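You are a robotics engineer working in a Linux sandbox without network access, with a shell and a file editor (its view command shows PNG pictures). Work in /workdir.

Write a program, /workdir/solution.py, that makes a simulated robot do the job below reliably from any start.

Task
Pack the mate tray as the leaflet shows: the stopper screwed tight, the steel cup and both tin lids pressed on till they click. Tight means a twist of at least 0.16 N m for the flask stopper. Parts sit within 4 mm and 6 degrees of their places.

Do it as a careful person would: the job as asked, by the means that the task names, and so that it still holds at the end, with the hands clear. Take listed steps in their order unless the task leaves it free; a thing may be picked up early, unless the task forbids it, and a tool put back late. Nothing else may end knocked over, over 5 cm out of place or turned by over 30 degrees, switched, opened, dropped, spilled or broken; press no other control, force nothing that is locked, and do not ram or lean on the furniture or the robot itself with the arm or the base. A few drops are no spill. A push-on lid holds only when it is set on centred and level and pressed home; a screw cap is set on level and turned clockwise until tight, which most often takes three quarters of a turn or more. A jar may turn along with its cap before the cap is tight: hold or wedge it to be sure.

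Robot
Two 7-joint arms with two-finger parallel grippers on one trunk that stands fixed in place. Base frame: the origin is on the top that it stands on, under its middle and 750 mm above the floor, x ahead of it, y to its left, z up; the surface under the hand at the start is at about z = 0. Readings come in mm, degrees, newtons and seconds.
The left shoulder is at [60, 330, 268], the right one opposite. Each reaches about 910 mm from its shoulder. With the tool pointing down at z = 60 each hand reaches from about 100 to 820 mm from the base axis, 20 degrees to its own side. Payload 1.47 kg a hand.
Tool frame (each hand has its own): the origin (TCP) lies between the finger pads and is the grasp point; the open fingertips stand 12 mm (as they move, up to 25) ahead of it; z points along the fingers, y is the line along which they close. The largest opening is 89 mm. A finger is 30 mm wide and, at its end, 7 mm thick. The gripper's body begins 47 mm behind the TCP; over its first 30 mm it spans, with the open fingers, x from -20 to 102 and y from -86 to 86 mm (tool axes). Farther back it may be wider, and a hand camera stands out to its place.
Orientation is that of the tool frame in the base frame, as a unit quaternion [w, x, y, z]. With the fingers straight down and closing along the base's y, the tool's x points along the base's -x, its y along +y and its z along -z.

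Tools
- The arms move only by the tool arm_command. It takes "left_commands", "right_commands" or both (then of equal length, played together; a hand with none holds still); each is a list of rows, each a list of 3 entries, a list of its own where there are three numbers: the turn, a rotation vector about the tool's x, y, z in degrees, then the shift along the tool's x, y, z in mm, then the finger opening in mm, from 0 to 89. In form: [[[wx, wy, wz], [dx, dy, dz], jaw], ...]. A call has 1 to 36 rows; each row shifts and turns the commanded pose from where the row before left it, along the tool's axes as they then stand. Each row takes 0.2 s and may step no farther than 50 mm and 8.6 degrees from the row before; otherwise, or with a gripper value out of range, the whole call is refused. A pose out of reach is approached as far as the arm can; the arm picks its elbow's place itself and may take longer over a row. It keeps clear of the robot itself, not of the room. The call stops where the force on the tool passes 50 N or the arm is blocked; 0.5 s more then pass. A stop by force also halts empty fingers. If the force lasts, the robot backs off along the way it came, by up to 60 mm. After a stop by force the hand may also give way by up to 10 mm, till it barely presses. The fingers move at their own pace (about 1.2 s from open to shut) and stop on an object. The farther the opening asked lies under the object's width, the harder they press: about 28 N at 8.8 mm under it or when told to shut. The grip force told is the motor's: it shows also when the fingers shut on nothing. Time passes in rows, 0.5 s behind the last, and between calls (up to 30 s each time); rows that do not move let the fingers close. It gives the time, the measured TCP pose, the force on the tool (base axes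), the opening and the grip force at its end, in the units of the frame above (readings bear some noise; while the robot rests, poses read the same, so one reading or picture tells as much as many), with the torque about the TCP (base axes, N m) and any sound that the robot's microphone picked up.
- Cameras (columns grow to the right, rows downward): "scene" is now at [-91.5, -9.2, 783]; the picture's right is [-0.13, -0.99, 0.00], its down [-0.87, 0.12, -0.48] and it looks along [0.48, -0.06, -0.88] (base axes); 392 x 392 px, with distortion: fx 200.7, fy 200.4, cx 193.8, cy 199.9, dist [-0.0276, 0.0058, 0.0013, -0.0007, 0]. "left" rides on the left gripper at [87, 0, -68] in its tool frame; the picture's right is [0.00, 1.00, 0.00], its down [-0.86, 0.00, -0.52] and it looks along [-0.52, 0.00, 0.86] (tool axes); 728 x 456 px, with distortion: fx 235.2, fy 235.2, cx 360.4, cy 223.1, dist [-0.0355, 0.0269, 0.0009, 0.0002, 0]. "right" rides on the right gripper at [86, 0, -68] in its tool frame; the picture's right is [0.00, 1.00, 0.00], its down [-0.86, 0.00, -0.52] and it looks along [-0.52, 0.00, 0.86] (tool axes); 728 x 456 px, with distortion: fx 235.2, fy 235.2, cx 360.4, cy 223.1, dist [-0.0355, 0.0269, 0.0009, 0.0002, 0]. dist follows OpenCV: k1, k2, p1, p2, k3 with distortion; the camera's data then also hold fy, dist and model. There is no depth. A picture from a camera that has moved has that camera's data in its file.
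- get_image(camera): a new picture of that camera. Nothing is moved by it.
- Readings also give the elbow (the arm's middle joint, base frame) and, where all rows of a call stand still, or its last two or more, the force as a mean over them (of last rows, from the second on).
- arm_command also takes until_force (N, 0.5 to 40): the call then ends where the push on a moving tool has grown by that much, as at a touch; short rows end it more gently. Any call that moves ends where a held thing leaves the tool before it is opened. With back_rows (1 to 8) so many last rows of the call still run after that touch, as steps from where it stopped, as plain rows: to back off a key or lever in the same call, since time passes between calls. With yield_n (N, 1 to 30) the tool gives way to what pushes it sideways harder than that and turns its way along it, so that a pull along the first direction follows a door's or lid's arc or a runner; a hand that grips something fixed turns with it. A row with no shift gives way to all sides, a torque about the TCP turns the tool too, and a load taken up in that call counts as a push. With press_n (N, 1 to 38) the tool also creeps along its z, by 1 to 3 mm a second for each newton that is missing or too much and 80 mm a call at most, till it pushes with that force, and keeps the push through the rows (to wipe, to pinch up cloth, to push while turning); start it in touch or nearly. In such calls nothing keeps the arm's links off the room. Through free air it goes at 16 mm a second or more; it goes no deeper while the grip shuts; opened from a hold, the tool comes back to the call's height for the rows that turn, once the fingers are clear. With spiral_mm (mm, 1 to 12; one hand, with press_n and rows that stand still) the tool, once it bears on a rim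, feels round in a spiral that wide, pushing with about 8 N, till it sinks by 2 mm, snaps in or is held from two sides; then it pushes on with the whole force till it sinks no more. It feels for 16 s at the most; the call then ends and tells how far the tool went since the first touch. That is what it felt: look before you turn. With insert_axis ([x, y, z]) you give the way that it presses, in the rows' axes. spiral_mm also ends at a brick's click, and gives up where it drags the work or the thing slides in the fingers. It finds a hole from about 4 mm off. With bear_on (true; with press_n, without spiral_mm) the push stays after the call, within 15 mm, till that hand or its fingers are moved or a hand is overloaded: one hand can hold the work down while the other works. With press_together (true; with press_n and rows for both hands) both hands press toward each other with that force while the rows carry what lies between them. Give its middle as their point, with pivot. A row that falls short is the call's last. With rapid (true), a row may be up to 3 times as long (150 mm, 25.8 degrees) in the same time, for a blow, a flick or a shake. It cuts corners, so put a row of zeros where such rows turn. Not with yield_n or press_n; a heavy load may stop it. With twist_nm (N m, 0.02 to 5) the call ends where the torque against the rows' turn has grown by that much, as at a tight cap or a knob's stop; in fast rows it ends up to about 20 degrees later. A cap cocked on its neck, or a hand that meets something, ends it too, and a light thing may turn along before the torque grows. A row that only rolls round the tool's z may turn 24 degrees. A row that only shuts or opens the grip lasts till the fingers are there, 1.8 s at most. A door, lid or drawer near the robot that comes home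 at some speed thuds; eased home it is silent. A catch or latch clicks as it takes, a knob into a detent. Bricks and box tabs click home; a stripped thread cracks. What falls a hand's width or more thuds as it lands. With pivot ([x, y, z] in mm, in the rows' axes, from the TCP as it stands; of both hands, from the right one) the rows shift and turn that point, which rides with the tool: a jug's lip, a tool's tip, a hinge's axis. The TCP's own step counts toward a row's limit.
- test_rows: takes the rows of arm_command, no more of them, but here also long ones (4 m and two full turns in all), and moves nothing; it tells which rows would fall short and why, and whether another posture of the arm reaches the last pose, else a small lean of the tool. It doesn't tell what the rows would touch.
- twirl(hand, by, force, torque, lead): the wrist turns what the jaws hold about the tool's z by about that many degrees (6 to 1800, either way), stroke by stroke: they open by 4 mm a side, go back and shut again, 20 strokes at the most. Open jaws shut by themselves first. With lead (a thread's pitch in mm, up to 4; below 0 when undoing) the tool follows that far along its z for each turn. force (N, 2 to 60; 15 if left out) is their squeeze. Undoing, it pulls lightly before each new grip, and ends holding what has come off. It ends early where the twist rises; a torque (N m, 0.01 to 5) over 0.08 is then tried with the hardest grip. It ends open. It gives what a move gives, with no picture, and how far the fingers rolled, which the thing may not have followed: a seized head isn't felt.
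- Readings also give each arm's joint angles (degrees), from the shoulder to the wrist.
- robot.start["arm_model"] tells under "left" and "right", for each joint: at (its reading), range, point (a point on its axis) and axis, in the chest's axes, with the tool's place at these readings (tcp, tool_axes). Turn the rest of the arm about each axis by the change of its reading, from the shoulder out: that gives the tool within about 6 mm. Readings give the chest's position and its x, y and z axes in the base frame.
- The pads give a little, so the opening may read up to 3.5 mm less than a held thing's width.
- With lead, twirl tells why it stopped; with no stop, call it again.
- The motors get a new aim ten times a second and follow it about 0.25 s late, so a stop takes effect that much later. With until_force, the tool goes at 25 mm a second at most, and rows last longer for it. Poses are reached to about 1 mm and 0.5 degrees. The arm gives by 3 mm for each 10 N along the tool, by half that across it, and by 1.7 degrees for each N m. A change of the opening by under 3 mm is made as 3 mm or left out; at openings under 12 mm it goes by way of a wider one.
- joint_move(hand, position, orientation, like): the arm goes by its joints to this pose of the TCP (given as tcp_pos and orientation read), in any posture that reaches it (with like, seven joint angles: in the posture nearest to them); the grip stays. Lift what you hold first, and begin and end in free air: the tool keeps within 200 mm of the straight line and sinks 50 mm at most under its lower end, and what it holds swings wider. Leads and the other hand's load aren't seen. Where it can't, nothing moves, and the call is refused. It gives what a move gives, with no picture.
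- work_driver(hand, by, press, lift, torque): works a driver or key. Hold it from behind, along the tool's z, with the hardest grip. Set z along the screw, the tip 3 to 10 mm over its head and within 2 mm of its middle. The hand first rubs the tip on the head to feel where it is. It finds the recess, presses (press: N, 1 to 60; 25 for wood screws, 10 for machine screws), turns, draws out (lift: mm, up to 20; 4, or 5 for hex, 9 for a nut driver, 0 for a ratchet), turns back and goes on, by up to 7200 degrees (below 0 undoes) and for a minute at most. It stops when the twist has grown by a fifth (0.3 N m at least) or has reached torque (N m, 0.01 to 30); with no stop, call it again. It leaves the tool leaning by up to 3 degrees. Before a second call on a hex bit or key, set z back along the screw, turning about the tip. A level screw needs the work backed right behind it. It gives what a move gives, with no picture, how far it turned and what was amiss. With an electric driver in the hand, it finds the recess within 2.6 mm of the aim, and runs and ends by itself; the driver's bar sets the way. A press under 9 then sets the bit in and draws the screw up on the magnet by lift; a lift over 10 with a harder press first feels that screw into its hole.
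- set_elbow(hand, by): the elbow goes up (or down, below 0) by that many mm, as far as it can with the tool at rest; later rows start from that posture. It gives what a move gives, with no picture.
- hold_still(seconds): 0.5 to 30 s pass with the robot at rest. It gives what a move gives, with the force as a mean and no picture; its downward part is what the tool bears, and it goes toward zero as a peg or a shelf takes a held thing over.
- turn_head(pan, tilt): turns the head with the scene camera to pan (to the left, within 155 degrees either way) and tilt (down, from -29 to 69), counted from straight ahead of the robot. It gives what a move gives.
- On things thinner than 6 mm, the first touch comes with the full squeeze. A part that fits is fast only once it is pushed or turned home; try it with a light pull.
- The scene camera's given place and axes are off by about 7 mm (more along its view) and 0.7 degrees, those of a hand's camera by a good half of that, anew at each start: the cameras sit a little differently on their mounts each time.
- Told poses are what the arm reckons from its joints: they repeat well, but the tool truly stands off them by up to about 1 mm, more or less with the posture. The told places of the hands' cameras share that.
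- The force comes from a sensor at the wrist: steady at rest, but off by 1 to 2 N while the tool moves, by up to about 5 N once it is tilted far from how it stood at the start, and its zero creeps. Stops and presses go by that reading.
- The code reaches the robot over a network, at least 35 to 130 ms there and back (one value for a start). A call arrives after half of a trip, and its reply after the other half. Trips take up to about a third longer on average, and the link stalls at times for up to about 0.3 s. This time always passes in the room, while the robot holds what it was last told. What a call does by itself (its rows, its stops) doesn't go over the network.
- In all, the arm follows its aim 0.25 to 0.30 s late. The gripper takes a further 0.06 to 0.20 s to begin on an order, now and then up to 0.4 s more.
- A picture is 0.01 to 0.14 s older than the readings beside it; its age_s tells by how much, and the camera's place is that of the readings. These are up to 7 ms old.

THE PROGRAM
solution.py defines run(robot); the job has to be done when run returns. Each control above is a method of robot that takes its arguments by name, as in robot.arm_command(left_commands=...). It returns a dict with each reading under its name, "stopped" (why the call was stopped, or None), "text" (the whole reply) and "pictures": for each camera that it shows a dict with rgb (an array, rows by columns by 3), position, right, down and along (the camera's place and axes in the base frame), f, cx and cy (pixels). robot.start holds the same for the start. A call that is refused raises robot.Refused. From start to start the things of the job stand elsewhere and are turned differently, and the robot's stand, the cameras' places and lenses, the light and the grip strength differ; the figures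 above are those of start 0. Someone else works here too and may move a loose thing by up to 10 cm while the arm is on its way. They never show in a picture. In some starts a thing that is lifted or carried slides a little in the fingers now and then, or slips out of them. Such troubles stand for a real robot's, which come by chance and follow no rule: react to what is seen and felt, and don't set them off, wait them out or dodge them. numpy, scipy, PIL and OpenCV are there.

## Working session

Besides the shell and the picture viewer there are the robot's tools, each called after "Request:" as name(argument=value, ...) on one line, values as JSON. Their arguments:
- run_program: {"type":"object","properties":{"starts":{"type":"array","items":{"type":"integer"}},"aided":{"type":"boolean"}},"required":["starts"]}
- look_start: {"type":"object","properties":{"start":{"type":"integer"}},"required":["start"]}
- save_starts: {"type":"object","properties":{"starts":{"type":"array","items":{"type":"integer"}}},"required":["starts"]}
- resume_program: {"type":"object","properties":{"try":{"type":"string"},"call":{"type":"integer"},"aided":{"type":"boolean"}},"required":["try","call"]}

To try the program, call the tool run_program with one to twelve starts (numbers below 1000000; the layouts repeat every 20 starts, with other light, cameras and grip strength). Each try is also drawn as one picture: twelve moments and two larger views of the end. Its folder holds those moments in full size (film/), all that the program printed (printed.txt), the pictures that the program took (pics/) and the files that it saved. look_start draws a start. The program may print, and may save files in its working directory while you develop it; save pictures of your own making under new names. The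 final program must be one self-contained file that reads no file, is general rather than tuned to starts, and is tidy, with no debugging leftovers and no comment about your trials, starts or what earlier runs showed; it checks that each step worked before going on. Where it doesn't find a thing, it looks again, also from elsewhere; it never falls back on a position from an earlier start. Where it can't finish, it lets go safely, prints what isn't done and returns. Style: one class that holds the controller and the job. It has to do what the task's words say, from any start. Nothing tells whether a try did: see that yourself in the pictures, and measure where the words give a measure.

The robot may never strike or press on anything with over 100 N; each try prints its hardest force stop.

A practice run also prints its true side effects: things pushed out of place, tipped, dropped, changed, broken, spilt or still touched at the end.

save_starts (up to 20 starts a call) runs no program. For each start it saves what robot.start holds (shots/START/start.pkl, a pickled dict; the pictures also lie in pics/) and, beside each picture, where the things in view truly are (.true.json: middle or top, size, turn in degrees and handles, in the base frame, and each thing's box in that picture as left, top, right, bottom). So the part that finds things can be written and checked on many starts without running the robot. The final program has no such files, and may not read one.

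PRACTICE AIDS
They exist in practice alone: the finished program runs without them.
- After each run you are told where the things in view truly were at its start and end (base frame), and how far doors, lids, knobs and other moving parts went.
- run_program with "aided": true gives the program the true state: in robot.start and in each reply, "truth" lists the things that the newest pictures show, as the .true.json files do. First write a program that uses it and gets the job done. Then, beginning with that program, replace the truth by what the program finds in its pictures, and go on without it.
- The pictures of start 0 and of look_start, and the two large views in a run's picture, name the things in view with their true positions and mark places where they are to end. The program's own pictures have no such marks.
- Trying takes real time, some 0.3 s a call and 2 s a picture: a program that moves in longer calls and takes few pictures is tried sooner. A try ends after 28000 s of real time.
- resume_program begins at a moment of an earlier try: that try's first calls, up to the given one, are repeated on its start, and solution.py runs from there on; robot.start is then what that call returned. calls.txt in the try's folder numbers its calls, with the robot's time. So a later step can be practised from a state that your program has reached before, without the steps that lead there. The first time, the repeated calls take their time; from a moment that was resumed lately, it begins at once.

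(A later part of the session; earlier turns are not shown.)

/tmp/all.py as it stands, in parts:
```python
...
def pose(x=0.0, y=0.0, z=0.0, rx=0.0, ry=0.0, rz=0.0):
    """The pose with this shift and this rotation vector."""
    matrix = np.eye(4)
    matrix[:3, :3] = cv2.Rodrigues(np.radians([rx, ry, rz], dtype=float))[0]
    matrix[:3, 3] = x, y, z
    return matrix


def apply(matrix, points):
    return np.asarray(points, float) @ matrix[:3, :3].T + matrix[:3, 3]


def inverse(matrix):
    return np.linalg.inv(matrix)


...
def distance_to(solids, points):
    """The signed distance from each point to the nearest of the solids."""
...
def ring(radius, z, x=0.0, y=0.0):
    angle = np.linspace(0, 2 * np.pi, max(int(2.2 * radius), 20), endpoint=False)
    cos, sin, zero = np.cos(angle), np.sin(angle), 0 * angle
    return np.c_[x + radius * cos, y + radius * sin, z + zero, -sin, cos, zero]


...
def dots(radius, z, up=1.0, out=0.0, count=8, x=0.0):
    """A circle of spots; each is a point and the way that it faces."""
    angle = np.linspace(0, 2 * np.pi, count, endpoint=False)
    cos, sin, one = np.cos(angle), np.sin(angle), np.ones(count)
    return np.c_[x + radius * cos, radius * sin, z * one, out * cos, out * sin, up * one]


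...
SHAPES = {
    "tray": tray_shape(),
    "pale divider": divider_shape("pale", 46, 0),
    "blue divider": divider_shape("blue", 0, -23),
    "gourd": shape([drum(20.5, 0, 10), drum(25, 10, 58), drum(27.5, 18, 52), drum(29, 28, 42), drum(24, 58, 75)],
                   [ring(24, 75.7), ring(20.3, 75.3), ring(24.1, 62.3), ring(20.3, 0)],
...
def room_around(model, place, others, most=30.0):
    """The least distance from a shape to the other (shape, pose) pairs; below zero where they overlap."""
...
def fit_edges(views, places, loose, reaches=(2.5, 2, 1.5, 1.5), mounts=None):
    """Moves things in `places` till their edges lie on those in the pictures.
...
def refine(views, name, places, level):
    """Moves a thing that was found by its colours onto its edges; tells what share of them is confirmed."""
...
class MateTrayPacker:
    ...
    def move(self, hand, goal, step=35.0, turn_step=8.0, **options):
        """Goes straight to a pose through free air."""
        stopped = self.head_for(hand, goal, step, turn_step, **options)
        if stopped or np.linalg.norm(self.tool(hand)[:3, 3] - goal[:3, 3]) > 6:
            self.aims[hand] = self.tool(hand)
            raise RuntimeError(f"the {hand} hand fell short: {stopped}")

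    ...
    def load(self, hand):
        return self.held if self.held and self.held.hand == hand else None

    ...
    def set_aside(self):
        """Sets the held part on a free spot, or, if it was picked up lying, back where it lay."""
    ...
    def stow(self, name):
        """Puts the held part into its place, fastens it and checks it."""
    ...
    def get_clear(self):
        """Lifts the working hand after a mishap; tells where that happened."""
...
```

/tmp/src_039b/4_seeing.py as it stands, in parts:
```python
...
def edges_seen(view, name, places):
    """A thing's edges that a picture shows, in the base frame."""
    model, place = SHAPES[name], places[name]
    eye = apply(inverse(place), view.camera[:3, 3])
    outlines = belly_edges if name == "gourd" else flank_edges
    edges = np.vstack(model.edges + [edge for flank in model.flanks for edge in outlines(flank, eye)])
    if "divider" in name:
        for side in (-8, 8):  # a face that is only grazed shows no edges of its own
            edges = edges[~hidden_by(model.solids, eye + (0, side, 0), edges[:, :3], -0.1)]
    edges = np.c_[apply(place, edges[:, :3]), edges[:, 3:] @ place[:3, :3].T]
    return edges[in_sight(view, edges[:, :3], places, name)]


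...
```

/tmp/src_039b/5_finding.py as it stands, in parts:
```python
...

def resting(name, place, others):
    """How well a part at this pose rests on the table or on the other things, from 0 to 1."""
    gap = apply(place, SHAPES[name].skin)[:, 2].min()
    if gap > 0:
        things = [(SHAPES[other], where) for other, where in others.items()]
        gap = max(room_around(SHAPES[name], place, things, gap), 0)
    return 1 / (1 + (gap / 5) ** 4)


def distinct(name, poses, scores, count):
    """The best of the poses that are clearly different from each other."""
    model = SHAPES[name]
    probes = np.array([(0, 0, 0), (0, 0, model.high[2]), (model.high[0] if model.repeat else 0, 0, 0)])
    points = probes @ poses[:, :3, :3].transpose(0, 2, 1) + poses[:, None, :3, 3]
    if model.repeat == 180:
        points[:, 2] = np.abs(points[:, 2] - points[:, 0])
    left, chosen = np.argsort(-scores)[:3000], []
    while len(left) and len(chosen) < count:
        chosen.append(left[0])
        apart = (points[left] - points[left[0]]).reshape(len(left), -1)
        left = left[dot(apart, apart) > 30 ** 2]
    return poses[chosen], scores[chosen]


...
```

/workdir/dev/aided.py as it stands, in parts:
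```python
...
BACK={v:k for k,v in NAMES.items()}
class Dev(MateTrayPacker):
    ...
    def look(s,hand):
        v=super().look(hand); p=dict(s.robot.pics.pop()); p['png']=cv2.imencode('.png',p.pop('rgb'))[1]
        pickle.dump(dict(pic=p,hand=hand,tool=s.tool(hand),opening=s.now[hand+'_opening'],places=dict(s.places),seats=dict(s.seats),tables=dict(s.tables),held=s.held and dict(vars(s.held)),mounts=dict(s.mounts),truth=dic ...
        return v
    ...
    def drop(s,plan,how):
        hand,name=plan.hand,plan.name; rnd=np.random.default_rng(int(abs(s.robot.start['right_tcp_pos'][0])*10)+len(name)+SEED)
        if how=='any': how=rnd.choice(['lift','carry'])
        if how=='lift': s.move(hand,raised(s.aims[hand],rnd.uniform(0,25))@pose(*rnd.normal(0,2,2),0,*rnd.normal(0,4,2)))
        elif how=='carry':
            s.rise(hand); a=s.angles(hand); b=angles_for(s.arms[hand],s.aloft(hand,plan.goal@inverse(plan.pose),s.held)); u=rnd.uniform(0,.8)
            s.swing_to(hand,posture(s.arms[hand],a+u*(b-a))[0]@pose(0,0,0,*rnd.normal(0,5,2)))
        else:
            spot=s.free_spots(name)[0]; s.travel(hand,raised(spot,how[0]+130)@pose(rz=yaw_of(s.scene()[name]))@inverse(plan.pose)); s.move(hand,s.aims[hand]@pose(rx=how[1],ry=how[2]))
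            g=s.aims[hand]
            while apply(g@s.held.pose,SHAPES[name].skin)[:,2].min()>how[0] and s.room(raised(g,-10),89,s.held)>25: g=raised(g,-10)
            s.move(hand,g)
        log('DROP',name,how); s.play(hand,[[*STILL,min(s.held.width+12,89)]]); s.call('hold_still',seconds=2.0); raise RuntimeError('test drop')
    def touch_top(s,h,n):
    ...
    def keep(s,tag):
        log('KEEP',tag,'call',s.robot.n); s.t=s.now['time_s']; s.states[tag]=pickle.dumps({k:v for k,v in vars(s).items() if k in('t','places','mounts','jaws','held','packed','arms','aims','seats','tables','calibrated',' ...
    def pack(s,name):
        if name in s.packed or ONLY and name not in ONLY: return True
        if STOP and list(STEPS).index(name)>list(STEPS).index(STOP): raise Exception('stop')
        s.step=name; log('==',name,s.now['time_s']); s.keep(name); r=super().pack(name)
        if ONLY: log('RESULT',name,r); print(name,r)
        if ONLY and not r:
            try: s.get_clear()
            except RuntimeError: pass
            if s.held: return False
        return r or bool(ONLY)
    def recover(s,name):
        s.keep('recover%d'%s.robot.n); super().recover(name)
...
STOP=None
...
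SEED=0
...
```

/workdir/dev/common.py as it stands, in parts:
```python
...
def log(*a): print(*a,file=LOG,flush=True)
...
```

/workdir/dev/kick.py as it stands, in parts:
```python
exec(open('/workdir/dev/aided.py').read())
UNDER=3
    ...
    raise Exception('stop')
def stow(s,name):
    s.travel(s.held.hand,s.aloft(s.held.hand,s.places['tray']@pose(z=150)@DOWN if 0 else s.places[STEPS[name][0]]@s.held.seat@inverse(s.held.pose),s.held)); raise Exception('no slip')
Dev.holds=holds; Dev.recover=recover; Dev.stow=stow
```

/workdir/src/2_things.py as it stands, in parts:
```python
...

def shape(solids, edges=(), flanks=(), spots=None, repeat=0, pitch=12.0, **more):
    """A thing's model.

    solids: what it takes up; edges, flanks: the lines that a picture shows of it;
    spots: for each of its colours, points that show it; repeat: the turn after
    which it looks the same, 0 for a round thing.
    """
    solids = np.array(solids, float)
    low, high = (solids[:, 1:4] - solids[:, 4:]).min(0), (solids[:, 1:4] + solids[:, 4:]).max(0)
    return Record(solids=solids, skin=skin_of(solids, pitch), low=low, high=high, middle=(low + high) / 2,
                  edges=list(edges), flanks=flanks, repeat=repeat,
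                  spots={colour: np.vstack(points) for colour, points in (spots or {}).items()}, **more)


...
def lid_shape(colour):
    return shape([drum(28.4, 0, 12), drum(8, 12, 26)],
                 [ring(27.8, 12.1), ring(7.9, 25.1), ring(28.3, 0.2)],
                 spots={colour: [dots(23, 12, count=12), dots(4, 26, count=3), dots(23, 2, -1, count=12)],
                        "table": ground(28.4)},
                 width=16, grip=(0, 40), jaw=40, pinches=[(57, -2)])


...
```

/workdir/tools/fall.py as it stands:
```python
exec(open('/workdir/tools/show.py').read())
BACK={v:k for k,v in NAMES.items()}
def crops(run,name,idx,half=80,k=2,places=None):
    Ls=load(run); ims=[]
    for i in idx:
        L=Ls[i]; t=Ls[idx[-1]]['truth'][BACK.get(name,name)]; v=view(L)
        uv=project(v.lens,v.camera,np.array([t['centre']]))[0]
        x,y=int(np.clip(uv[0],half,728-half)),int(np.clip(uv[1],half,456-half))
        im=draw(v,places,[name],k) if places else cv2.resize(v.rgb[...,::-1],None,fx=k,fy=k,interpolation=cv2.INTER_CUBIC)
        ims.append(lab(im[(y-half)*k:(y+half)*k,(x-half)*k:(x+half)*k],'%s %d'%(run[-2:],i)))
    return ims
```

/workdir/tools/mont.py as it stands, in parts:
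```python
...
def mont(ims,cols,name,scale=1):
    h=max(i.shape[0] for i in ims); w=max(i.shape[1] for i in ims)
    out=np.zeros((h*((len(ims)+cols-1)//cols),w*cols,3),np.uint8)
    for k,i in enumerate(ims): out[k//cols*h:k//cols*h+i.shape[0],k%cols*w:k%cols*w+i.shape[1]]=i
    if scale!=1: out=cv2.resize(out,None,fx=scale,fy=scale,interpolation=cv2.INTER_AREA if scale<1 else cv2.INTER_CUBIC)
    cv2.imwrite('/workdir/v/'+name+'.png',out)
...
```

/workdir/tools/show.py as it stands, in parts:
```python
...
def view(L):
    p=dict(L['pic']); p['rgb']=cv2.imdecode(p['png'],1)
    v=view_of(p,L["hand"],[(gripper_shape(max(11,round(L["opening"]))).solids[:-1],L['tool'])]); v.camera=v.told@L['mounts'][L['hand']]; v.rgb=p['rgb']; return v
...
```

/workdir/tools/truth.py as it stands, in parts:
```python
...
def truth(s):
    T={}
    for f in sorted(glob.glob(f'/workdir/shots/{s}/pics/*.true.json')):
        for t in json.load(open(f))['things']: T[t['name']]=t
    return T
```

View /workdir/v/c.png

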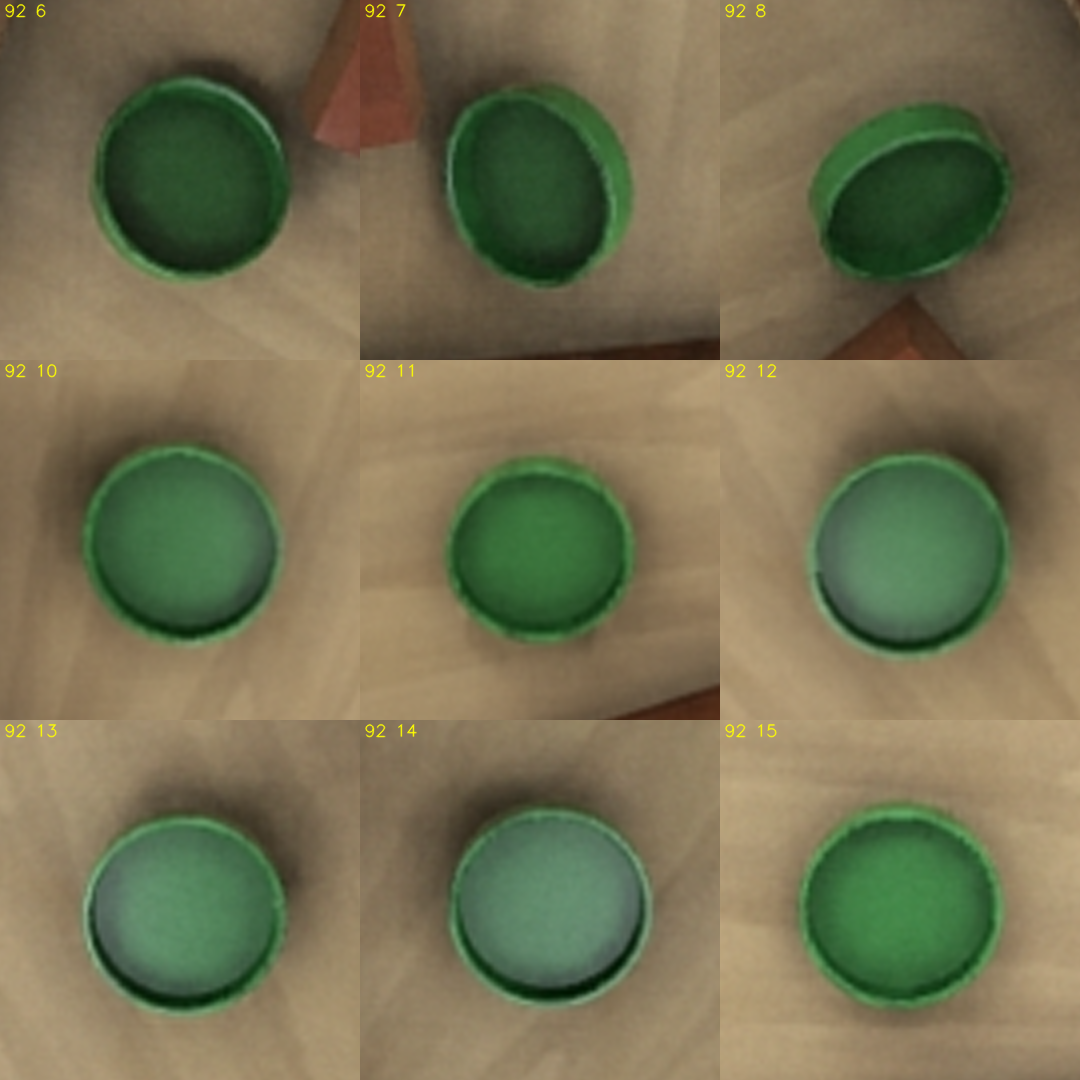

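```bash
cd /workdir; cat > /tmp/a.py <<'E'
exec(open('/workdir/tools/fall.py').read())
Ls=load('043_start92')
P=pose(211,-43,13.5,rx=180)@pose(z=-13.5)
ims=crops('043_start92','yerba lid',[10,11,12,13,14,15],half=40,k=5,places={'yerba lid':P})
mont(ims,3,'c')
V=[view(Ls[i]) for i in range(10,16)]
for z in (24,25,26,27,28,29):
    pl={'yerba lid':pose(211,-43,z,rx=180)}
    print(z,fit_edges(V,pl,{'yerba lid':(pose(211,-43,z),(3,3,0,0,0,0))}),pl['yerba lid'][:3,3].round(1))
E
python /tmp/a.py; cat tools/t_fall.py tools/par.sh tools/mkfall.py
```

```text
24 {'yerba lid': (np.float64(530.0), np.float64(0.4056603773584906))} [211.  -44.7  24. ]
25 {'yerba lid': (np.float64(530.0), np.float64(0.3471698113207547))} [211.2 -44.2  25. ]
26 {'yerba lid': (np.float64(530.0), np.float64(0.33962264150943394))} [211.5 -43.3  26. ]
27 {'yerba lid': (np.float64(530.0), np.float64(0.3452830188679245))} [211.7 -43.2  27. ]
28 {'yerba lid': (np.float64(530.0), np.float64(0.3))} [211.6 -43.3  28. ]
29 {'yerba lid': (np.float64(530.0), np.float64(0.29245283018867924))} [211.8 -43.6  29. ]
exec(open('/workdir/tools/fall.py').read())
D=pickle.load(open('runs/fall.pkl','rb')); part=int(sys.argv[1]); pat=sys.argv[2:]; ok=n=0
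class T(MateTrayPacker):
    def sightings(s,*a):
        r=list(super().sightings(*a)); s.log+=r; return r
for k,(key,d) in enumerate(D.items()):
    if part>=0 and k%2!=part or pat and not any(p in key or p in d['name'] for p in pat): continue
    name,t=d['name'],d['truth']; L=d['looks'][-1]; m=state(L); m.__class__=T; m.log=[]; m.held=None; m.places.pop(name,None); m.seats.pop(name,None); V=[view(x) for x in d['looks']]; t0=time.time()
    b=m.likeliest(V,name,area_around(d['looks'][0]['tool'],230),True); r=bool(b) and b.edges>.3
    if r: m.places[name]=b.place
    mid=SHAPES[name].middle
    err=lambda P:(np.linalg.norm(apply(P,mid)-t['centre']),abs(lean_of(P)-t['tilt']))
    good=lambda P:err(P)[0]<4.5 and err(P)[1]<8
    c=sorted(m.log,key=lambda e:-e.colours*e.edges); g=r and good(m.places[name]); ok+=g; n+=1
    f=lambda e:'c%.2f e%.2f d%.0f t%.0f'%(e.colours,e.edges,*err(e.place))
    bad=[e for e in c if not good(e.place)]; gd=[e for e in c if good(e.place)]
    if not g or pat or gd and bad and bad[0].colours*bad[0].edges>.8*gd[0].colours*gd[0].edges: print('ok ' if g else 'BAD' if r else 'NONE',key,name,'z%d tilt %d'%(t['centre'][2],t['tilt']),'%.0fs'%(time.time()-t0),'| true:',f(gd[0]) if gd else '-','| false:',f(bad[0]) if bad else '-',flush=True)
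print(ok,'of',n)
#!/bin/bash
s=$1; shift; export OMP_NUM_THREADS=1 OPENBLAS_NUM_THREADS=1; python $s 0 "$@" > /tmp/o0 2>&1 & python $s 1 "$@" > /tmp/o1 2>&1; wait; cat /tmp/o0 /tmp/o1
# collects (views, state, truth) of close looks at fallen parts into runs/fall.pkl
exec(open('/workdir/tools/fall.py').read())
import re,os
D=pickle.load(open('runs/fall.pkl','rb')) if os.path.exists('runs/fall.pkl') else {}
for r in sorted(sum((glob.glob('/workdir/runs/%s*'%p) for p in sys.argv[1:]),[])):
    run=r.split('/')[-1]; Ls=load(run); done=set()
    for n,i in re.findall(r'find ([a-z ]+) fallen look (\d+)',open(r+'/log.txt').read()):
        i=int(i); t=Ls[i]['truth'].get(BACK.get(n,n)); three=Ls[i-2:i+1]
        if not t or len({L['hand'] for L in three})>1 or max(gap_between(L['tool'],three[0]['tool']) for L in three)>170: continue
        key=n,tuple(np.round(np.array(t['centre'])/8)),round(t['tilt']/10)
        if key in done or np.linalg.norm(three[0]['tool'][:2,3]-t['centre'][:2])>230: continue
        done.add(key); D['%s/%d'%(run[:3]+run[9:],i)+n[0]]=dict(name=n,looks=three,truth=t)
pickle.dump(D,open('runs/fall.pkl','wb')); print(len(D))
```

View /workdir/v/c.png

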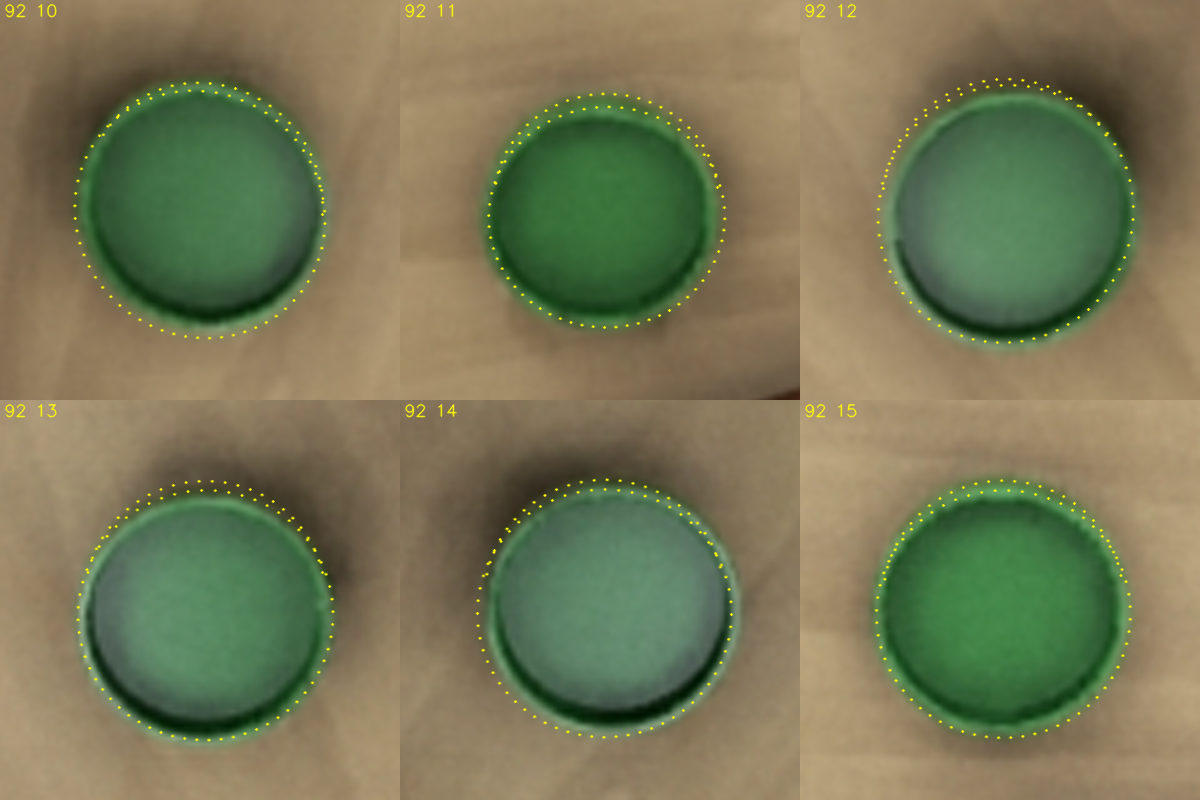

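```bash
cd /workdir; python tools/mkfall.py 039 040 041 042 043; python - <<'E'
import pickle
D=pickle.load(open('/workdir/runs/fall.pkl','rb'))
for k,d in D.items():
    if 'lid' in d['name'] or d['name'] in('cup','stopper'): print(k,d['name'],d['truth']['centre'],d['truth']['tilt'])
E
time bash tools/par.sh tools/t_fall.py lid
```

```text
59
03992/67y yerba lid [512.0, -162.0, 15.0] 146
03995/76y yerba lid [207.0, -72.0, 14.0] 0
04392/5y yerba lid [389.0, -110.0, 15.0] 146
04392/12y yerba lid [211.0, -43.0, 14.0] 180
04392/41y yerba lid [220.0, -43.0, 14.0] 180
ok  03995/76y yerba lid z14 tilt 0 5s | true: c0.82 e0.61 d1 t0 | false: c0.82 e0.37 d1 t180
BAD 04392/5y yerba lid z15 tilt 146 5s | true: - | false: c0.82 e0.54 d13 t109
BAD 04392/41y yerba lid z14 tilt 180 5s | true: c0.87 e0.36 d1 t0 | false: c0.81 e0.39 d5 t180
1 of 3
BAD 03992/67y yerba lid z15 tilt 146 4s | true: - | false: c0.66 e0.42 d22 t15
BAD 04392/12y yerba lid z14 tilt 180 5s | true: c0.88 e0.33 d4 t0 | false: c0.88 e0.41 d6 t180
0 of 2
real	0m15.254s
user	0m22.345s
sys	0m0.459s
```

```bash
cd /workdir; python - <<'E'
import pickle,collections
D=pickle.load(open('/workdir/runs/fall.pkl','rb'))
C=collections.defaultdict(list)
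for k,d in D.items(): C[d['name']].append((k,d['truth']['tilt']))
for n,v in C.items(): print(n,v)
E
ls runs | tr '\n' ' '; grep -ah "^DROP" runs/*/log.txt | sort | uniq -c; for r in runs/*/log.txt; do grep -a "left the tool; " $r | grep -a TROUBLE | awk -v r=$r '{print $2,$3}' ; done | sort | uniq -c; df -h /workdir | tail -1
```

```text
yerba tin [('02962/48y', 0), ('02962/73y', 0), ('03988/67y', 0), ('03992/49y', 0), ('03995/57y', 0), ('03996/89y', 0)]
blue divider [('02964/31b', 0), ('02970/51b', 1), ('03884/43b', 90), ('03885/46b', 101), ('03885/52b', 97), ('03886/43b', 0), ('03887/51b', 113), ('03887/57b', 90), ('03887/69b', 24)]
sugar tin [('02968/43s', 0), ('03080/65s', 0), ('03081/70s', 0), ('03081/76s', 90), ('03081/101s', 0), ('03082/160s', 90), ('03083/160s', 90), ('03083/177s', 90), ('03990/44s', 0), ('03993/44s', 0), ('03996/86s', 90)]
straw [('02970/140s', 90), ('03884/91s', 90), ('03885/149s', 90), ('03886/186s', 90), ('03887/123s', 90)]
pale divider [('03080/22p', 68), ('03081/22p', 90), ('03082/22p', 114), ('03083/22p', 90), ('03884/22p', 96), ('03885/22p', 98), ('03886/21p', 90), ('03887/22p', 103), ('03887/28p', 93)]
flask [('03080/65f', 90), ('03998/87f', 90)]
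brush [('03080/77b', 0), ('03082/218b', 90), ('03083/192b', 0), ('03884/76b', 90), ('03885/134b', 90), ('03886/161b', 90), ('03886/171b', 90), ('03887/108b', 90)]
gourd [('03884/61g', 180), ('03885/73g', 84), ('03886/59g', 180), ('03887/90g', 90)]
yerba lid [('03992/67y', 146), ('03995/76y', 0), ('04392/5y', 146), ('04392/12y', 180), ('04392/41y', 180)]
002_start1 003_start0 004_start0 005_start9 006_start0 007_start6 007_start9 008_start0 009_start0 010_start0 011_start0 012_start0 013_start0 014_start0 015_start0 016_start0 017_start0 018_start0 019_start0 020_start20 020_start21 020_start22 020_start23 020_start24 020_start25 020_start26 020_start27 020_start28 020_start29 020_start30 020_start31 021_start28 022_start32 022_start33 022_start34 022_start35 022_start36 022_start37 022_start38 022_start39 022_start41 022_start42 022_start43 022_start46 023_start38 024_start38 025_start0 026_start60 026_start61 026_start62 026_start63 026_start64 026_start65 026_start66 026_start67 026_start68 026_start69 026_start70 026_start71 027_start60 028_start61 029_start62 029_start63 029_start64 029_start65 029_start66 029_start67 029_start68 029_start69 029_start70 029_start71 029_start72 029_start73 030_start80 030_start81 030_start82 030_start83 031_start82 032_start83 033_start81 034_start80 035_start83 036_start80 037_start80 038_start84 038_start85 038_start86 038_start87 039_start88 039_start89 039_start90 039_start91 039_start92 039_start93 039_start94 039_start95 039_start96 039_start97 039_start98 039_start99 040_start99 041_start92 042_start98 043_start92 col.pkl fall.pkl held.pkl mount0.pkl set.pkl       4 DROP blue divider carry
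      5 DROP brush carry
      2 DROP brush lift
      2 DROP gourd carry
      2 DROP gourd lift
      8 DROP pale divider carry
      2 DROP straw carry
      2 DROP straw lift
      4 DROP sugar tin (120, 0, 60)
      4 blue divider
      2 cup the
      5 flask the
      4 pale divider
      1 straw the
      1 sugar lid
      5 sugar tin
      3 yerba lid
      4 yerba tin
/dev/vda        252G  7.9G   74G  10% /
```

```bash
cd /workdir; cp -r src /tmp/src_043; cat > /tmp/a.py <<'E'
exec(open('/workdir/tools/fall.py').read())
D=pickle.load(open('runs/fall.pkl','rb'))
cases=[d for k,d in D.items() if k in('04392/12y','04392/41y')]
Ls=load('043_start92')
sets=[([view(Ls[i]) for i in idx],Ls[idx[-1]]['truth']['yerba tin lid']) for idx in ([10,11,12],[13,14,15],[18,19,20],[39,40,41])]
base=list(SHAPES['yerba lid'].edges)
for label,E in [('base',base)]+[('inner %.1f'%r,base+[ring(r,0.2)]) for r in (25,25.5,26,26.5)]+[('only inner %.1f'%r,[ring(r,0.2)]) for r in (25,25.5,26,26.5)]+[('only outer %.1f'%r,[ring(r,0.2)]) for r in (27.5,28,28.5,29)]:
    SHAPES['yerba lid'].edges=E; out=[]
    for V,t in sets:
        for z in (25,27):
            pl={'yerba lid':pose(*t['centre'][:2],z,rx=180)}
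            s=refine(V,'yerba lid',pl,True); out.append('%.2f'%s)
        out.append(str((pl['yerba lid'][:2,3]-t['centre'][:2]).round(1))+' |')
    print(label,*out)
E
python /tmp/a.py
```

```text
base 0.35 0.37 [ 1.3 -3.6] | 0.31 0.29 [-0.6 -1.3] | 0.45 0.39 [0.8 0.4] | 0.32 0.34 [ 1.3 -1.5] |
inner 25.0 0.41 0.35 [ 0.2 -0.6] | 0.45 0.30 [-1.  -0.3] | 0.41 0.39 [0.5 0.3] | 0.32 0.32 [ 0.4 -3. ] |
inner 25.5 0.39 0.45 [-0.3 -1.7] | 0.36 0.44 [-1.  -0.9] | 0.43 0.39 [-0.2  0.2] | 0.35 0.46 [-0.4 -2. ] |
inner 26.0 0.43 0.51 [-0.3 -1.8] | 0.40 0.47 [-1.  -1.1] | 0.50 0.53 [-0.6 -0.3] | 0.44 0.50 [-0.6 -1.9] |
inner 26.5 0.50 0.48 [-0.1 -2.1] | 0.48 0.47 [-0.8 -1. ] | 0.52 0.52 [-0.6 -0.4] | 0.49 0.46 [-0.3 -1.8] |
only inner 25.0 0.48 0.58 [-0.3 -0.3] | 0.50 0.47 [-2.2 -0.7] | 0.51 0.43 [-1.8  0.6] | 0.45 0.45 [-1.8 -2.4] |
only inner 25.5 0.52 0.73 [-0.5 -1.6] | 0.40 0.61 [-1.2 -0.7] | 0.46 0.55 [-0.9 -0.2] | 0.49 0.74 [-0.9 -1.8] |
only inner 26.0 0.71 0.89 [-0.4 -1.8] | 0.56 0.76 [-1. -1.] | 0.82 0.90 [-0.7 -0.4] | 0.68 0.84 [-0.7 -1.8] |
only inner 26.5 0.79 0.79 [-0.1 -2.1] | 0.70 0.72 [-0.7 -0.9] | 0.85 0.92 [-0.7 -0.5] | 0.75 0.75 [-0.4 -1.7] |
only outer 27.5 0.70 0.64 [ 1.1 -1.9] | 0.64 0.62 [ 0.4 -1.2] | 0.71 0.59 [ 0.8 -0.6] | 0.70 0.63 [ 0.8 -1.7] |
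only outer 28.0 0.51 0.48 [ 1.6 -1.8] | 0.50 0.50 [ 0.8 -1.4] | 0.51 0.49 [ 0.9 -0.6] | 0.56 0.51 [ 1.1 -1.6] |
only outer 28.5 0.35 0.37 [ 2.4 -1.5] | 0.35 0.40 [ 1.5 -1.7] | 0.39 0.35 [ 1.6 -0.7] | 0.43 0.38 [ 1.9 -1.7] |
only outer 29.0 0.34 0.28 [-2.5 -1.2] | 0.33 0.32 [-1.6 -1. ] | 0.38 0.34 [ 2.4 -0.2] | 0.31 0.34 [1.8 0.2] |
```

```bash
cd /workdir; python - <<'E'
import re
p='src/2_things.py'; s=open(p).read()
s=s.replace('''def shape(solids, edges=(), flanks=(), spots=None, repeat=0, pitch=12.0, **more):
    """A thing's model.

    solids: what it takes up; edges, flanks: the lines that a picture shows of it;
    spots: for each of its colours, points that show it; repeat: the turn after
    which it looks the same, 0 for a round thing.
    """''','''def shape(solids, edges=(), flanks=(), spots=None, repeat=0, pitch=12.0, under=(), **more):
    """A thing's model.

    solids: what it takes up; edges, flanks: the lines that a picture shows of it;
    spots: for each of its colours, points that show it; repeat: the turn after
    which it looks the same, 0 for a round thing; under: a hollow thing's edges as
    seen from below.
    """''')
s=s.replace('''edges=list(edges), flanks=flanks, repeat=repeat,''','''edges=list(edges), under=list(under or edges), flanks=flanks, repeat=repeat,''')
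s=s.replace('''                 width=16, grip=(0, 40), jaw=40, pinches=[(57, -2)])''','''                 under=[ring(27.8, 12.1), ring(26.2, 0.2)], width=16, grip=(0, 40), jaw=40, pinches=[(57, -2)])''')
open(p,'w').write(s)
p='src/4_seeing.py'; s=open(p).read()
s=s.replace('''    edges = np.vstack(model.edges + [edge for flank in model.flanks for edge in outlines(flank, eye)])''','''    edges = np.vstack((model.edges if eye[2] > 0 else model.under)
                      + [edge for flank in model.flanks for edge in outlines(flank, eye)])''')
open(p,'w').write(s)
p='dev/aided.py'; s=open(p).read()
s=s.replace('''        if how=='any':''','''        if how=='toss':
            rnd=s.rnd; a=rnd.uniform(0,6.28); m=rnd.uniform(35,80); how=(rnd.uniform(50,190),m*np.cos(a),m*np.sin(a))
        if how=='any':''')
s=s.replace('''s.move(hand,s.aims[hand]@pose(rx=how[1],ry=how[2]))
''','''
            with suppress(RuntimeError): s.move(hand,s.aims[hand]@pose(rx=how[1],ry=how[2]))
''')
s=s.replace('''            s.move(hand,g)
''','''            with suppress(RuntimeError): s.move(hand,g)
''')
s=s.replace('''        if STOP and''','''        if TOSS:
            s.rnd=np.random.default_rng(int(abs(s.robot.start['right_tcp_pos'][0])*10)+len(name)+SEED)
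            for i in range(TOSS):
                s.step=name; log('==',name,s.now['time_s']); s.keep(name+str(i)); s.drops[name]='toss'; r=super().pack(name); log('RESULT',name,r,s.robot.truth[BACK.get(name,name)]['tilt']); print(name,r)
                if not r:
                    with suppress(RuntimeError): s.get_clear()
                    return not s.held
                s.packed.remove(name)
            return True
        if STOP and''')
s=s.replace('''    def recover(s,name):''','''    def stow(s,name):
        if TOSS: h=s.held.hand; s.set_aside(); s.look(h); return
        super().stow(name)
    def recover(s,name):''')
s=s.replace('SEED=0\n','SEED=0\nTOSS=0\n')
open(p,'w').write(s)
E
bash tools/par.sh tools/t_fall.py lid
```

```text
ok  03995/76y yerba lid z14 tilt 0 4s | true: c0.82 e0.61 d1 t0 | false: c0.82 e0.32 d1 t180
ok  04392/5y yerba lid z15 tilt 146 4s | true: c0.87 e0.52 d2 t4 | false: c0.82 e0.54 d13 t109
ok  04392/41y yerba lid z14 tilt 180 4s | true: c0.87 e0.59 d2 t0 | false: c0.81 e0.39 d5 t180
3 of 3
ok  03992/67y yerba lid z15 tilt 146 3s | true: c0.74 e0.57 d2 t2 | false: c0.74 e0.44 d2 t34
ok  04392/12y yerba lid z14 tilt 180 4s | true: c0.88 e0.67 d2 t0 | false: c0.88 e0.41 d6 t180
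2 of 2
```

```bash
cd /workdir; python - <<'E'
p='src/5_finding.py'; s=open(p).read()
old=s[s.index('def resting('):s.index('def distinct(')]
new='''def resting(name, place, others):
    """How well a part at this pose rests on the table or on the other things without tipping, from 0 to 1."""
    model, things = SHAPES[name], [(SHAPES[other], where) for other, where in others.items()]
    skin = apply(place, model.skin)
    gap = max(room_around(model, place, things, skin[:, 2].min()), 0)
    gaps = np.min([skin[:, 2]] + [distance_to(other.solids, apply(inverse(where), skin)) for other, where in things], 0)
    sides = (skin - apply(place, model.middle)) @ dots(1, 0)[:, :3].T
    unsupported = (np.maximum(gaps, 0)[:, None] + np.maximum(sides, 0)).min(0).max()
    return (0.6 + 0.4 / (1 + (unsupported / 8) ** 4)) / (1 + (gap / 5) ** 4)


'''
open(p,'w').write(s.replace(old,new))
E
bash tools/par.sh tools/t_fall.py lid; time bash tools/par.sh tools/t_fall.py
```

```text
ok  03995/76y yerba lid z14 tilt 0 4s | true: c0.82 e0.61 d2 t5 | false: c0.74 e0.46 d8 t169
ok  04392/5y yerba lid z15 tilt 146 4s | true: c0.87 e0.52 d2 t4 | false: c0.84 e0.43 d13 t109
ok  04392/41y yerba lid z14 tilt 180 4s | true: c0.87 e0.59 d2 t0 | false: c0.81 e0.39 d5 t180
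3 of 3
ok  03992/67y yerba lid z15 tilt 146 3s | true: c0.74 e0.57 d2 t2 | false: c0.65 e0.53 d15 t12
ok  04392/12y yerba lid z14 tilt 180 4s | true: c0.88 e0.67 d2 t0 | false: c0.88 e0.41 d6 t180
2 of 2
ok  02962/48y yerba tin z44 tilt 0 4s | true: c0.64 e0.39 d1 t0 | false: c0.60 e0.45 d6 t1
NONE 03083/160s sugar tin z29 tilt 90 4s | true: - | false: c0.56 e0.24 d29 t9
ok  03887/69b blue divider z56 tilt 24 4s | true: c0.52 e0.73 d1 t1 | false: c0.52 e0.60 d2 t132
29 of 30
ok  02970/140s straw z7 tilt 90 1s | true: c0.74 e0.50 d4 t0 | false: c0.71 e0.45 d5 t0
ok  03885/46b blue divider z16 tilt 101 3s | true: c0.66 e0.59 d0 t0 | false: c0.66 e0.50 d0 t22
ok  03886/43b blue divider z23 tilt 0 4s | true: c0.59 e0.76 d1 t0 | false: c0.59 e0.67 d1 t180
ok  03992/67y yerba lid z15 tilt 146 3s | true: c0.74 e0.57 d2 t2 | false: c0.65 e0.53 d15 t12
29 of 29
real	1m45.459s
user	3m19.777s
sys	0m1.279s
```

```bash
cd /workdir; python - <<'E'
p='src/5_finding.py'; s=open(p).read()
s=s.replace('''    gap = max(room_around(model, place, things, skin[:, 2].min()), 0)
''','''    gap = min(skin[:, 2].min(), max(room_around(model, place, things), 0))
''')
open(p,'w').write(s)
E
bash tools/par.sh tools/t_fall.py lid; python tools/build.py aided "ONLY=['sugar lid','yerba lid','stopper','cup']" "TOSS=2"
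```

```text
ok  03995/76y yerba lid z14 tilt 0 4s | true: c0.82 e0.61 d1 t0 | false: c0.82 e0.32 d1 t180
ok  04392/5y yerba lid z15 tilt 146 4s | true: c0.87 e0.52 d2 t4 | false: c0.84 e0.42 d13 t109
ok  04392/41y yerba lid z14 tilt 180 4s | true: c0.87 e0.59 d2 t0 | false: c0.81 e0.39 d5 t180
3 of 3
ok  03992/67y yerba lid z15 tilt 146 3s | true: c0.74 e0.57 d2 t2 | false: c0.74 e0.44 d2 t34
ok  04392/12y yerba lid z14 tilt 180 4s | true: c0.88 e0.67 d2 t0 | false: c0.88 e0.41 d6 t180
2 of 2
2051 lines
```

Request:
run_program(starts=[80,81,82,83], aided=true)

```text
start 80: the program ran to its end; ended at 1676 s after 690 calls; force stops 0; side effects: none; picture: runs/044_start80/film.png
truly, at the start (base frame, mm): mate tray middle [220.0, -62.0, 22.0], turned -94.0 degrees; pale divider middle [168.0, 141.0, 29.0], turned -84.0 degrees; blue divider middle [208.0, 145.0, 29.0], turned -84.0 degrees; small gourd middle [236.0, 299.0, 38.0], turned 117.0 degrees; small yerba tin middle [471.0, -152.0, 44.0], turned 26.0 degrees; small sugar tin middle [408.0, -496.0, 44.0], turned -64.0 degrees; small flask middle [417.0, 255.0, 76.0], turned 68.0 degrees; steel straw middle [360.0, -200.0, 86.0], turned -95.0 degrees; straw brush middle [356.0, -254.0, 70.0], turned -95.0 degrees; yerba tin lid middle [467.0, -324.0, 14.0], turned -89.0 degrees; sugar tin lid middle [247.0, -249.0, 14.0], turned -30.0 degrees; flask stopper middle [388.0, 130.0, 14.0], turned 39.0 degrees; steel cup middle [443.0, 5.0, 18.0], turned -22.0 degrees; drilled block middle [358.0, -227.0, 20.0], turned -95.0 degrees; divider stand middle [188.0, 143.0, 9.0], turned -84.0 degrees; leaflet middle [639.0, -50.0, 133.0], turned -90.0 degrees
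truly, at the end (base frame, mm): mate tray middle [220.0, -62.0, 22.0], turned -94.0 degrees; pale divider middle [168.0, 141.0, 29.0], turned -83.0 degrees; blue divider middle [208.0, 148.0, 29.0], turned -82.0 degrees; small gourd middle [236.0, 299.0, 38.0], turned 117.0 degrees; small yerba tin middle [471.0, -152.0, 44.0], turned 26.0 degrees; small sugar tin middle [408.0, -496.0, 44.0], turned -64.0 degrees; small flask middle [417.0, 255.0, 76.0], turned 68.0 degrees; steel straw middle [360.0, -200.0, 86.0], turned -95.0 degrees; straw brush middle [356.0, -254.0, 70.0], turned -95.0 degrees; yerba tin lid middle [234.0, -249.0, 14.0], turned 116.0 degrees; sugar tin lid middle [305.0, 199.0, 14.0], turned 81.0 degrees; flask stopper middle [405.0, 129.0, 14.0], turned -146.0 degrees; steel cup middle [405.0, 1.0, 18.0], turned 101.0 degrees
sugar lid True
sugar lid True
yerba lid True
yerba lid True
stopper True
stopper True
cup True
cup True
Not packed: pale divider, blue divider, gourd, sugar tin, yerba tin, sugar lid, yerba lid, flask, stopper, cup, brush, straw.

start 81: the program ran to its end; ended at 2279 s after 913 calls; force stops 0; side effects: none; picture: runs/044_start81/film.png
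truly, at the start (base frame, mm): mate tray middle [292.0, -85.0, 22.0], turned 175.0 degrees; pale divider middle [281.0, 93.0, 29.0], turned -64.0 degrees; blue divider middle [317.0, 111.0, 29.0], turned -64.0 degrees; small gourd middle [533.0, 199.0, 38.0], turned 34.0 degrees; small yerba tin middle [352.0, -502.0, 44.0], turned 80.0 degrees; small sugar tin middle [620.0, -346.0, 44.0], turned 45.0 degrees; small flask middle [317.0, 217.0, 76.0], turned -2.0 degrees; steel straw middle [357.0, -329.0, 86.0], turned -87.0 degrees; straw brush middle [361.0, -383.0, 70.0], turned -87.0 degrees; yerba tin lid middle [252.0, -312.0, 14.0], turned 174.0 degrees; sugar tin lid middle [159.0, -245.0, 14.0], turned 122.0 degrees; flask stopper middle [486.0, -162.0, 14.0], turned -158.0 degrees; steel cup middle [328.0, 341.0, 18.0], turned 136.0 degrees; leaflet middle [640.0, -68.0, 133.0], turned -91.0 degrees; drilled block middle [360.0, -356.0, 20.0], turned -87.0 degrees; divider stand middle [299.0, 102.0, 9.0], turned -64.0 degrees
truly, at the end (base frame, mm): mate tray middle [292.0, -85.0, 22.0], turned 175.0 degrees; pale divider middle [282.0, 92.0, 29.0], turned -63.0 degrees; blue divider middle [317.0, 112.0, 29.0], turned -63.0 degrees; small gourd middle [537.0, 204.0, 38.0], turned 34.0 degrees; small yerba tin middle [352.0, -502.0, 44.0], turned 80.0 degrees; small sugar tin middle [620.0, -346.0, 44.0], turned 45.0 degrees; small flask middle [316.0, 216.0, 76.0], turned -2.0 degrees; steel straw middle [357.0, -329.0, 86.0], turned -85.0 degrees; straw brush middle [361.0, -383.0, 70.0], turned -87.0 degrees; yerba tin lid middle [181.0, 224.0, 14.0], turned -45.0 degrees; sugar tin lid middle [431.0, 125.0, 14.0], turned -114.0 degrees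; flask stopper middle [258.0, -247.0, 14.0], turned 178.0 degrees; steel cup middle [430.0, 276.0, 18.0], turned 36.0 degrees
sugar lid True
sugar lid True
yerba lid True
yerba lid True
stopper True
stopper True
cup True
cup True
Not packed: pale divider, blue divider, gourd, sugar tin, yerba tin, sugar lid, yerba lid, flask, stopper, cup, brush, straw.

start 82: the program ran to its end; ended at 1209 s after 542 calls; force stops 0; side effects: none; picture: runs/044_start82/film.png
truly, at the start (base frame, mm): mate tray middle [348.0, -82.0, 22.0], turned -91.0 degrees; pale divider middle [343.0, 210.0, 29.0], turned -97.0 degrees; blue divider middle [383.0, 205.0, 29.0], turned -97.0 degrees; small gourd middle [486.0, 78.0, 38.0], turned -116.0 degrees; small yerba tin middle [465.0, -233.0, 44.0], turned 1.0 degrees; small sugar tin middle [184.0, -148.0, 44.0], turned -102.0 degrees; small flask middle [383.0, 81.0, 76.0], turned -75.0 degrees; steel straw middle [354.0, -282.0, 86.0], turned -73.0 degrees; straw brush middle [371.0, -333.0, 70.0], turned -73.0 degrees; yerba tin lid middle [223.0, -289.0, 14.0], turned 174.0 degrees; sugar tin lid middle [483.0, -468.0, 14.0], turned 80.0 degrees; flask stopper middle [202.0, -7.0, 14.0], turned -60.0 degrees; steel cup middle [337.0, 334.0, 18.0], turned -112.0 degrees; drilled block middle [363.0, -307.0, 20.0], turned -73.0 degrees; leaflet middle [638.0, -86.0, 133.0], turned -90.0 degrees; divider stand middle [363.0, 207.0, 9.0], turned -97.0 degrees
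truly, at the end (base frame, mm): mate tray middle [348.0, -82.0, 22.0], turned -91.0 degrees; pale divider middle [343.0, 210.0, 29.0], turned -97.0 degrees; blue divider middle [383.0, 205.0, 29.0], turned -97.0 degrees; small gourd middle [486.0, 78.0, 38.0], turned -116.0 degrees; small yerba tin middle [465.0, -233.0, 44.0], turned 1.0 degrees; small sugar tin middle [184.0, -148.0, 44.0], turned -102.0 degrees; small flask middle [383.0, 81.0, 76.0], turned -75.0 degrees; steel straw middle [354.0, -282.0, 86.0], turned -73.0 degrees; straw brush middle [371.0, -333.0, 70.0], turned -73.0 degrees; yerba tin lid middle [231.0, 251.0, 14.0], turned -166.0 degrees; sugar tin lid middle [229.0, 124.0, 14.0], turned -29.0 degrees; flask stopper middle [140.0, 148.0, 14.0], turned 45.0 degrees; steel cup middle [337.0, 334.0, 18.0], turned -112.0 degrees; divider stand middle [363.0, 207.0, 9.0], turned -97.0 degrees; drilled block middle [363.0, -307.0, 20.0], turned -73.0 degrees
sugar lid True
sugar lid True
yerba lid True
yerba lid True
stopper True
stopper False
Not packed: pale divider, blue divider, gourd, sugar tin, yerba tin, sugar lid, yerba lid, flask, stopper, cup, brush, straw.

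start 83: the program ran to its end; ended at 3156 s after 952 calls; force stops 0; side effects: none; picture: runs/044_start83/film.png
truly, at the start (base frame, mm): mate tray middle [274.0, -240.0, 22.0], turned 168.0 degrees; pale divider middle [238.0, 29.0, 29.0], turned -67.0 degrees; blue divider middle [275.0, 45.0, 29.0], turned -67.0 degrees; small gourd middle [139.0, 60.0, 38.0], turned 138.0 degrees; small yerba tin middle [470.0, -164.0, 44.0], turned 28.0 degrees; small sugar tin middle [165.0, -412.0, 44.0], turned 13.0 degrees; small flask middle [391.0, 152.0, 76.0], turned -127.0 degrees; steel straw middle [418.0, -447.0, 86.0], turned -77.0 degrees; straw brush middle [431.0, -499.0, 70.0], turned -77.0 degrees; yerba tin lid middle [353.0, -86.0, 14.0], turned 96.0 degrees; sugar tin lid middle [466.0, -268.0, 14.0], turned -117.0 degrees; flask stopper middle [443.0, -51.0, 14.0], turned 0.0 degrees; steel cup middle [310.0, 254.0, 18.0], turned 153.0 degrees; divider stand middle [257.0, 37.0, 9.0], turned -67.0 degrees; cracker box middle [655.0, 330.0, 53.0], turned -83.0 degrees; leaflet middle [639.0, -150.0, 133.0], turned -90.0 degrees
truly, at the end (base frame, mm): mate tray middle [274.0, -240.0, 22.0], turned 168.0 degrees; pale divider middle [238.0, 29.0, 29.0], turned -67.0 degrees; blue divider middle [275.0, 45.0, 29.0], turned -67.0 degrees; small gourd middle [139.0, 60.0, 38.0], turned 138.0 degrees; small yerba tin middle [470.0, -163.0, 44.0], turned 28.0 degrees; small sugar tin middle [165.0, -412.0, 44.0], turned 13.0 degrees; small flask middle [391.0, 152.0, 76.0], turned -127.0 degrees; steel straw middle [418.0, -446.0, 86.0], turned -76.0 degrees; straw brush middle [431.0, -499.0, 70.0], turned -77.0 degrees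; yerba tin lid middle [172.0, 233.0, 14.0], turned -179.0 degrees; sugar tin lid middle [487.0, -246.0, 14.0], turned -125.0 degrees; flask stopper middle [443.0, -51.0, 14.0], turned 0.0 degrees; steel cup middle [310.0, 254.0, 18.0], turned 153.0 degrees; divider stand middle [257.0, 37.0, 9.0], turned -67.0 degrees
sugar lid False
yerba lid True
yerba lid False
Not packed: pale divider, blue divider, gourd, sugar tin, yerba tin, sugar lid, yerba lid, flask, stopper, cup, brush, straw.
```

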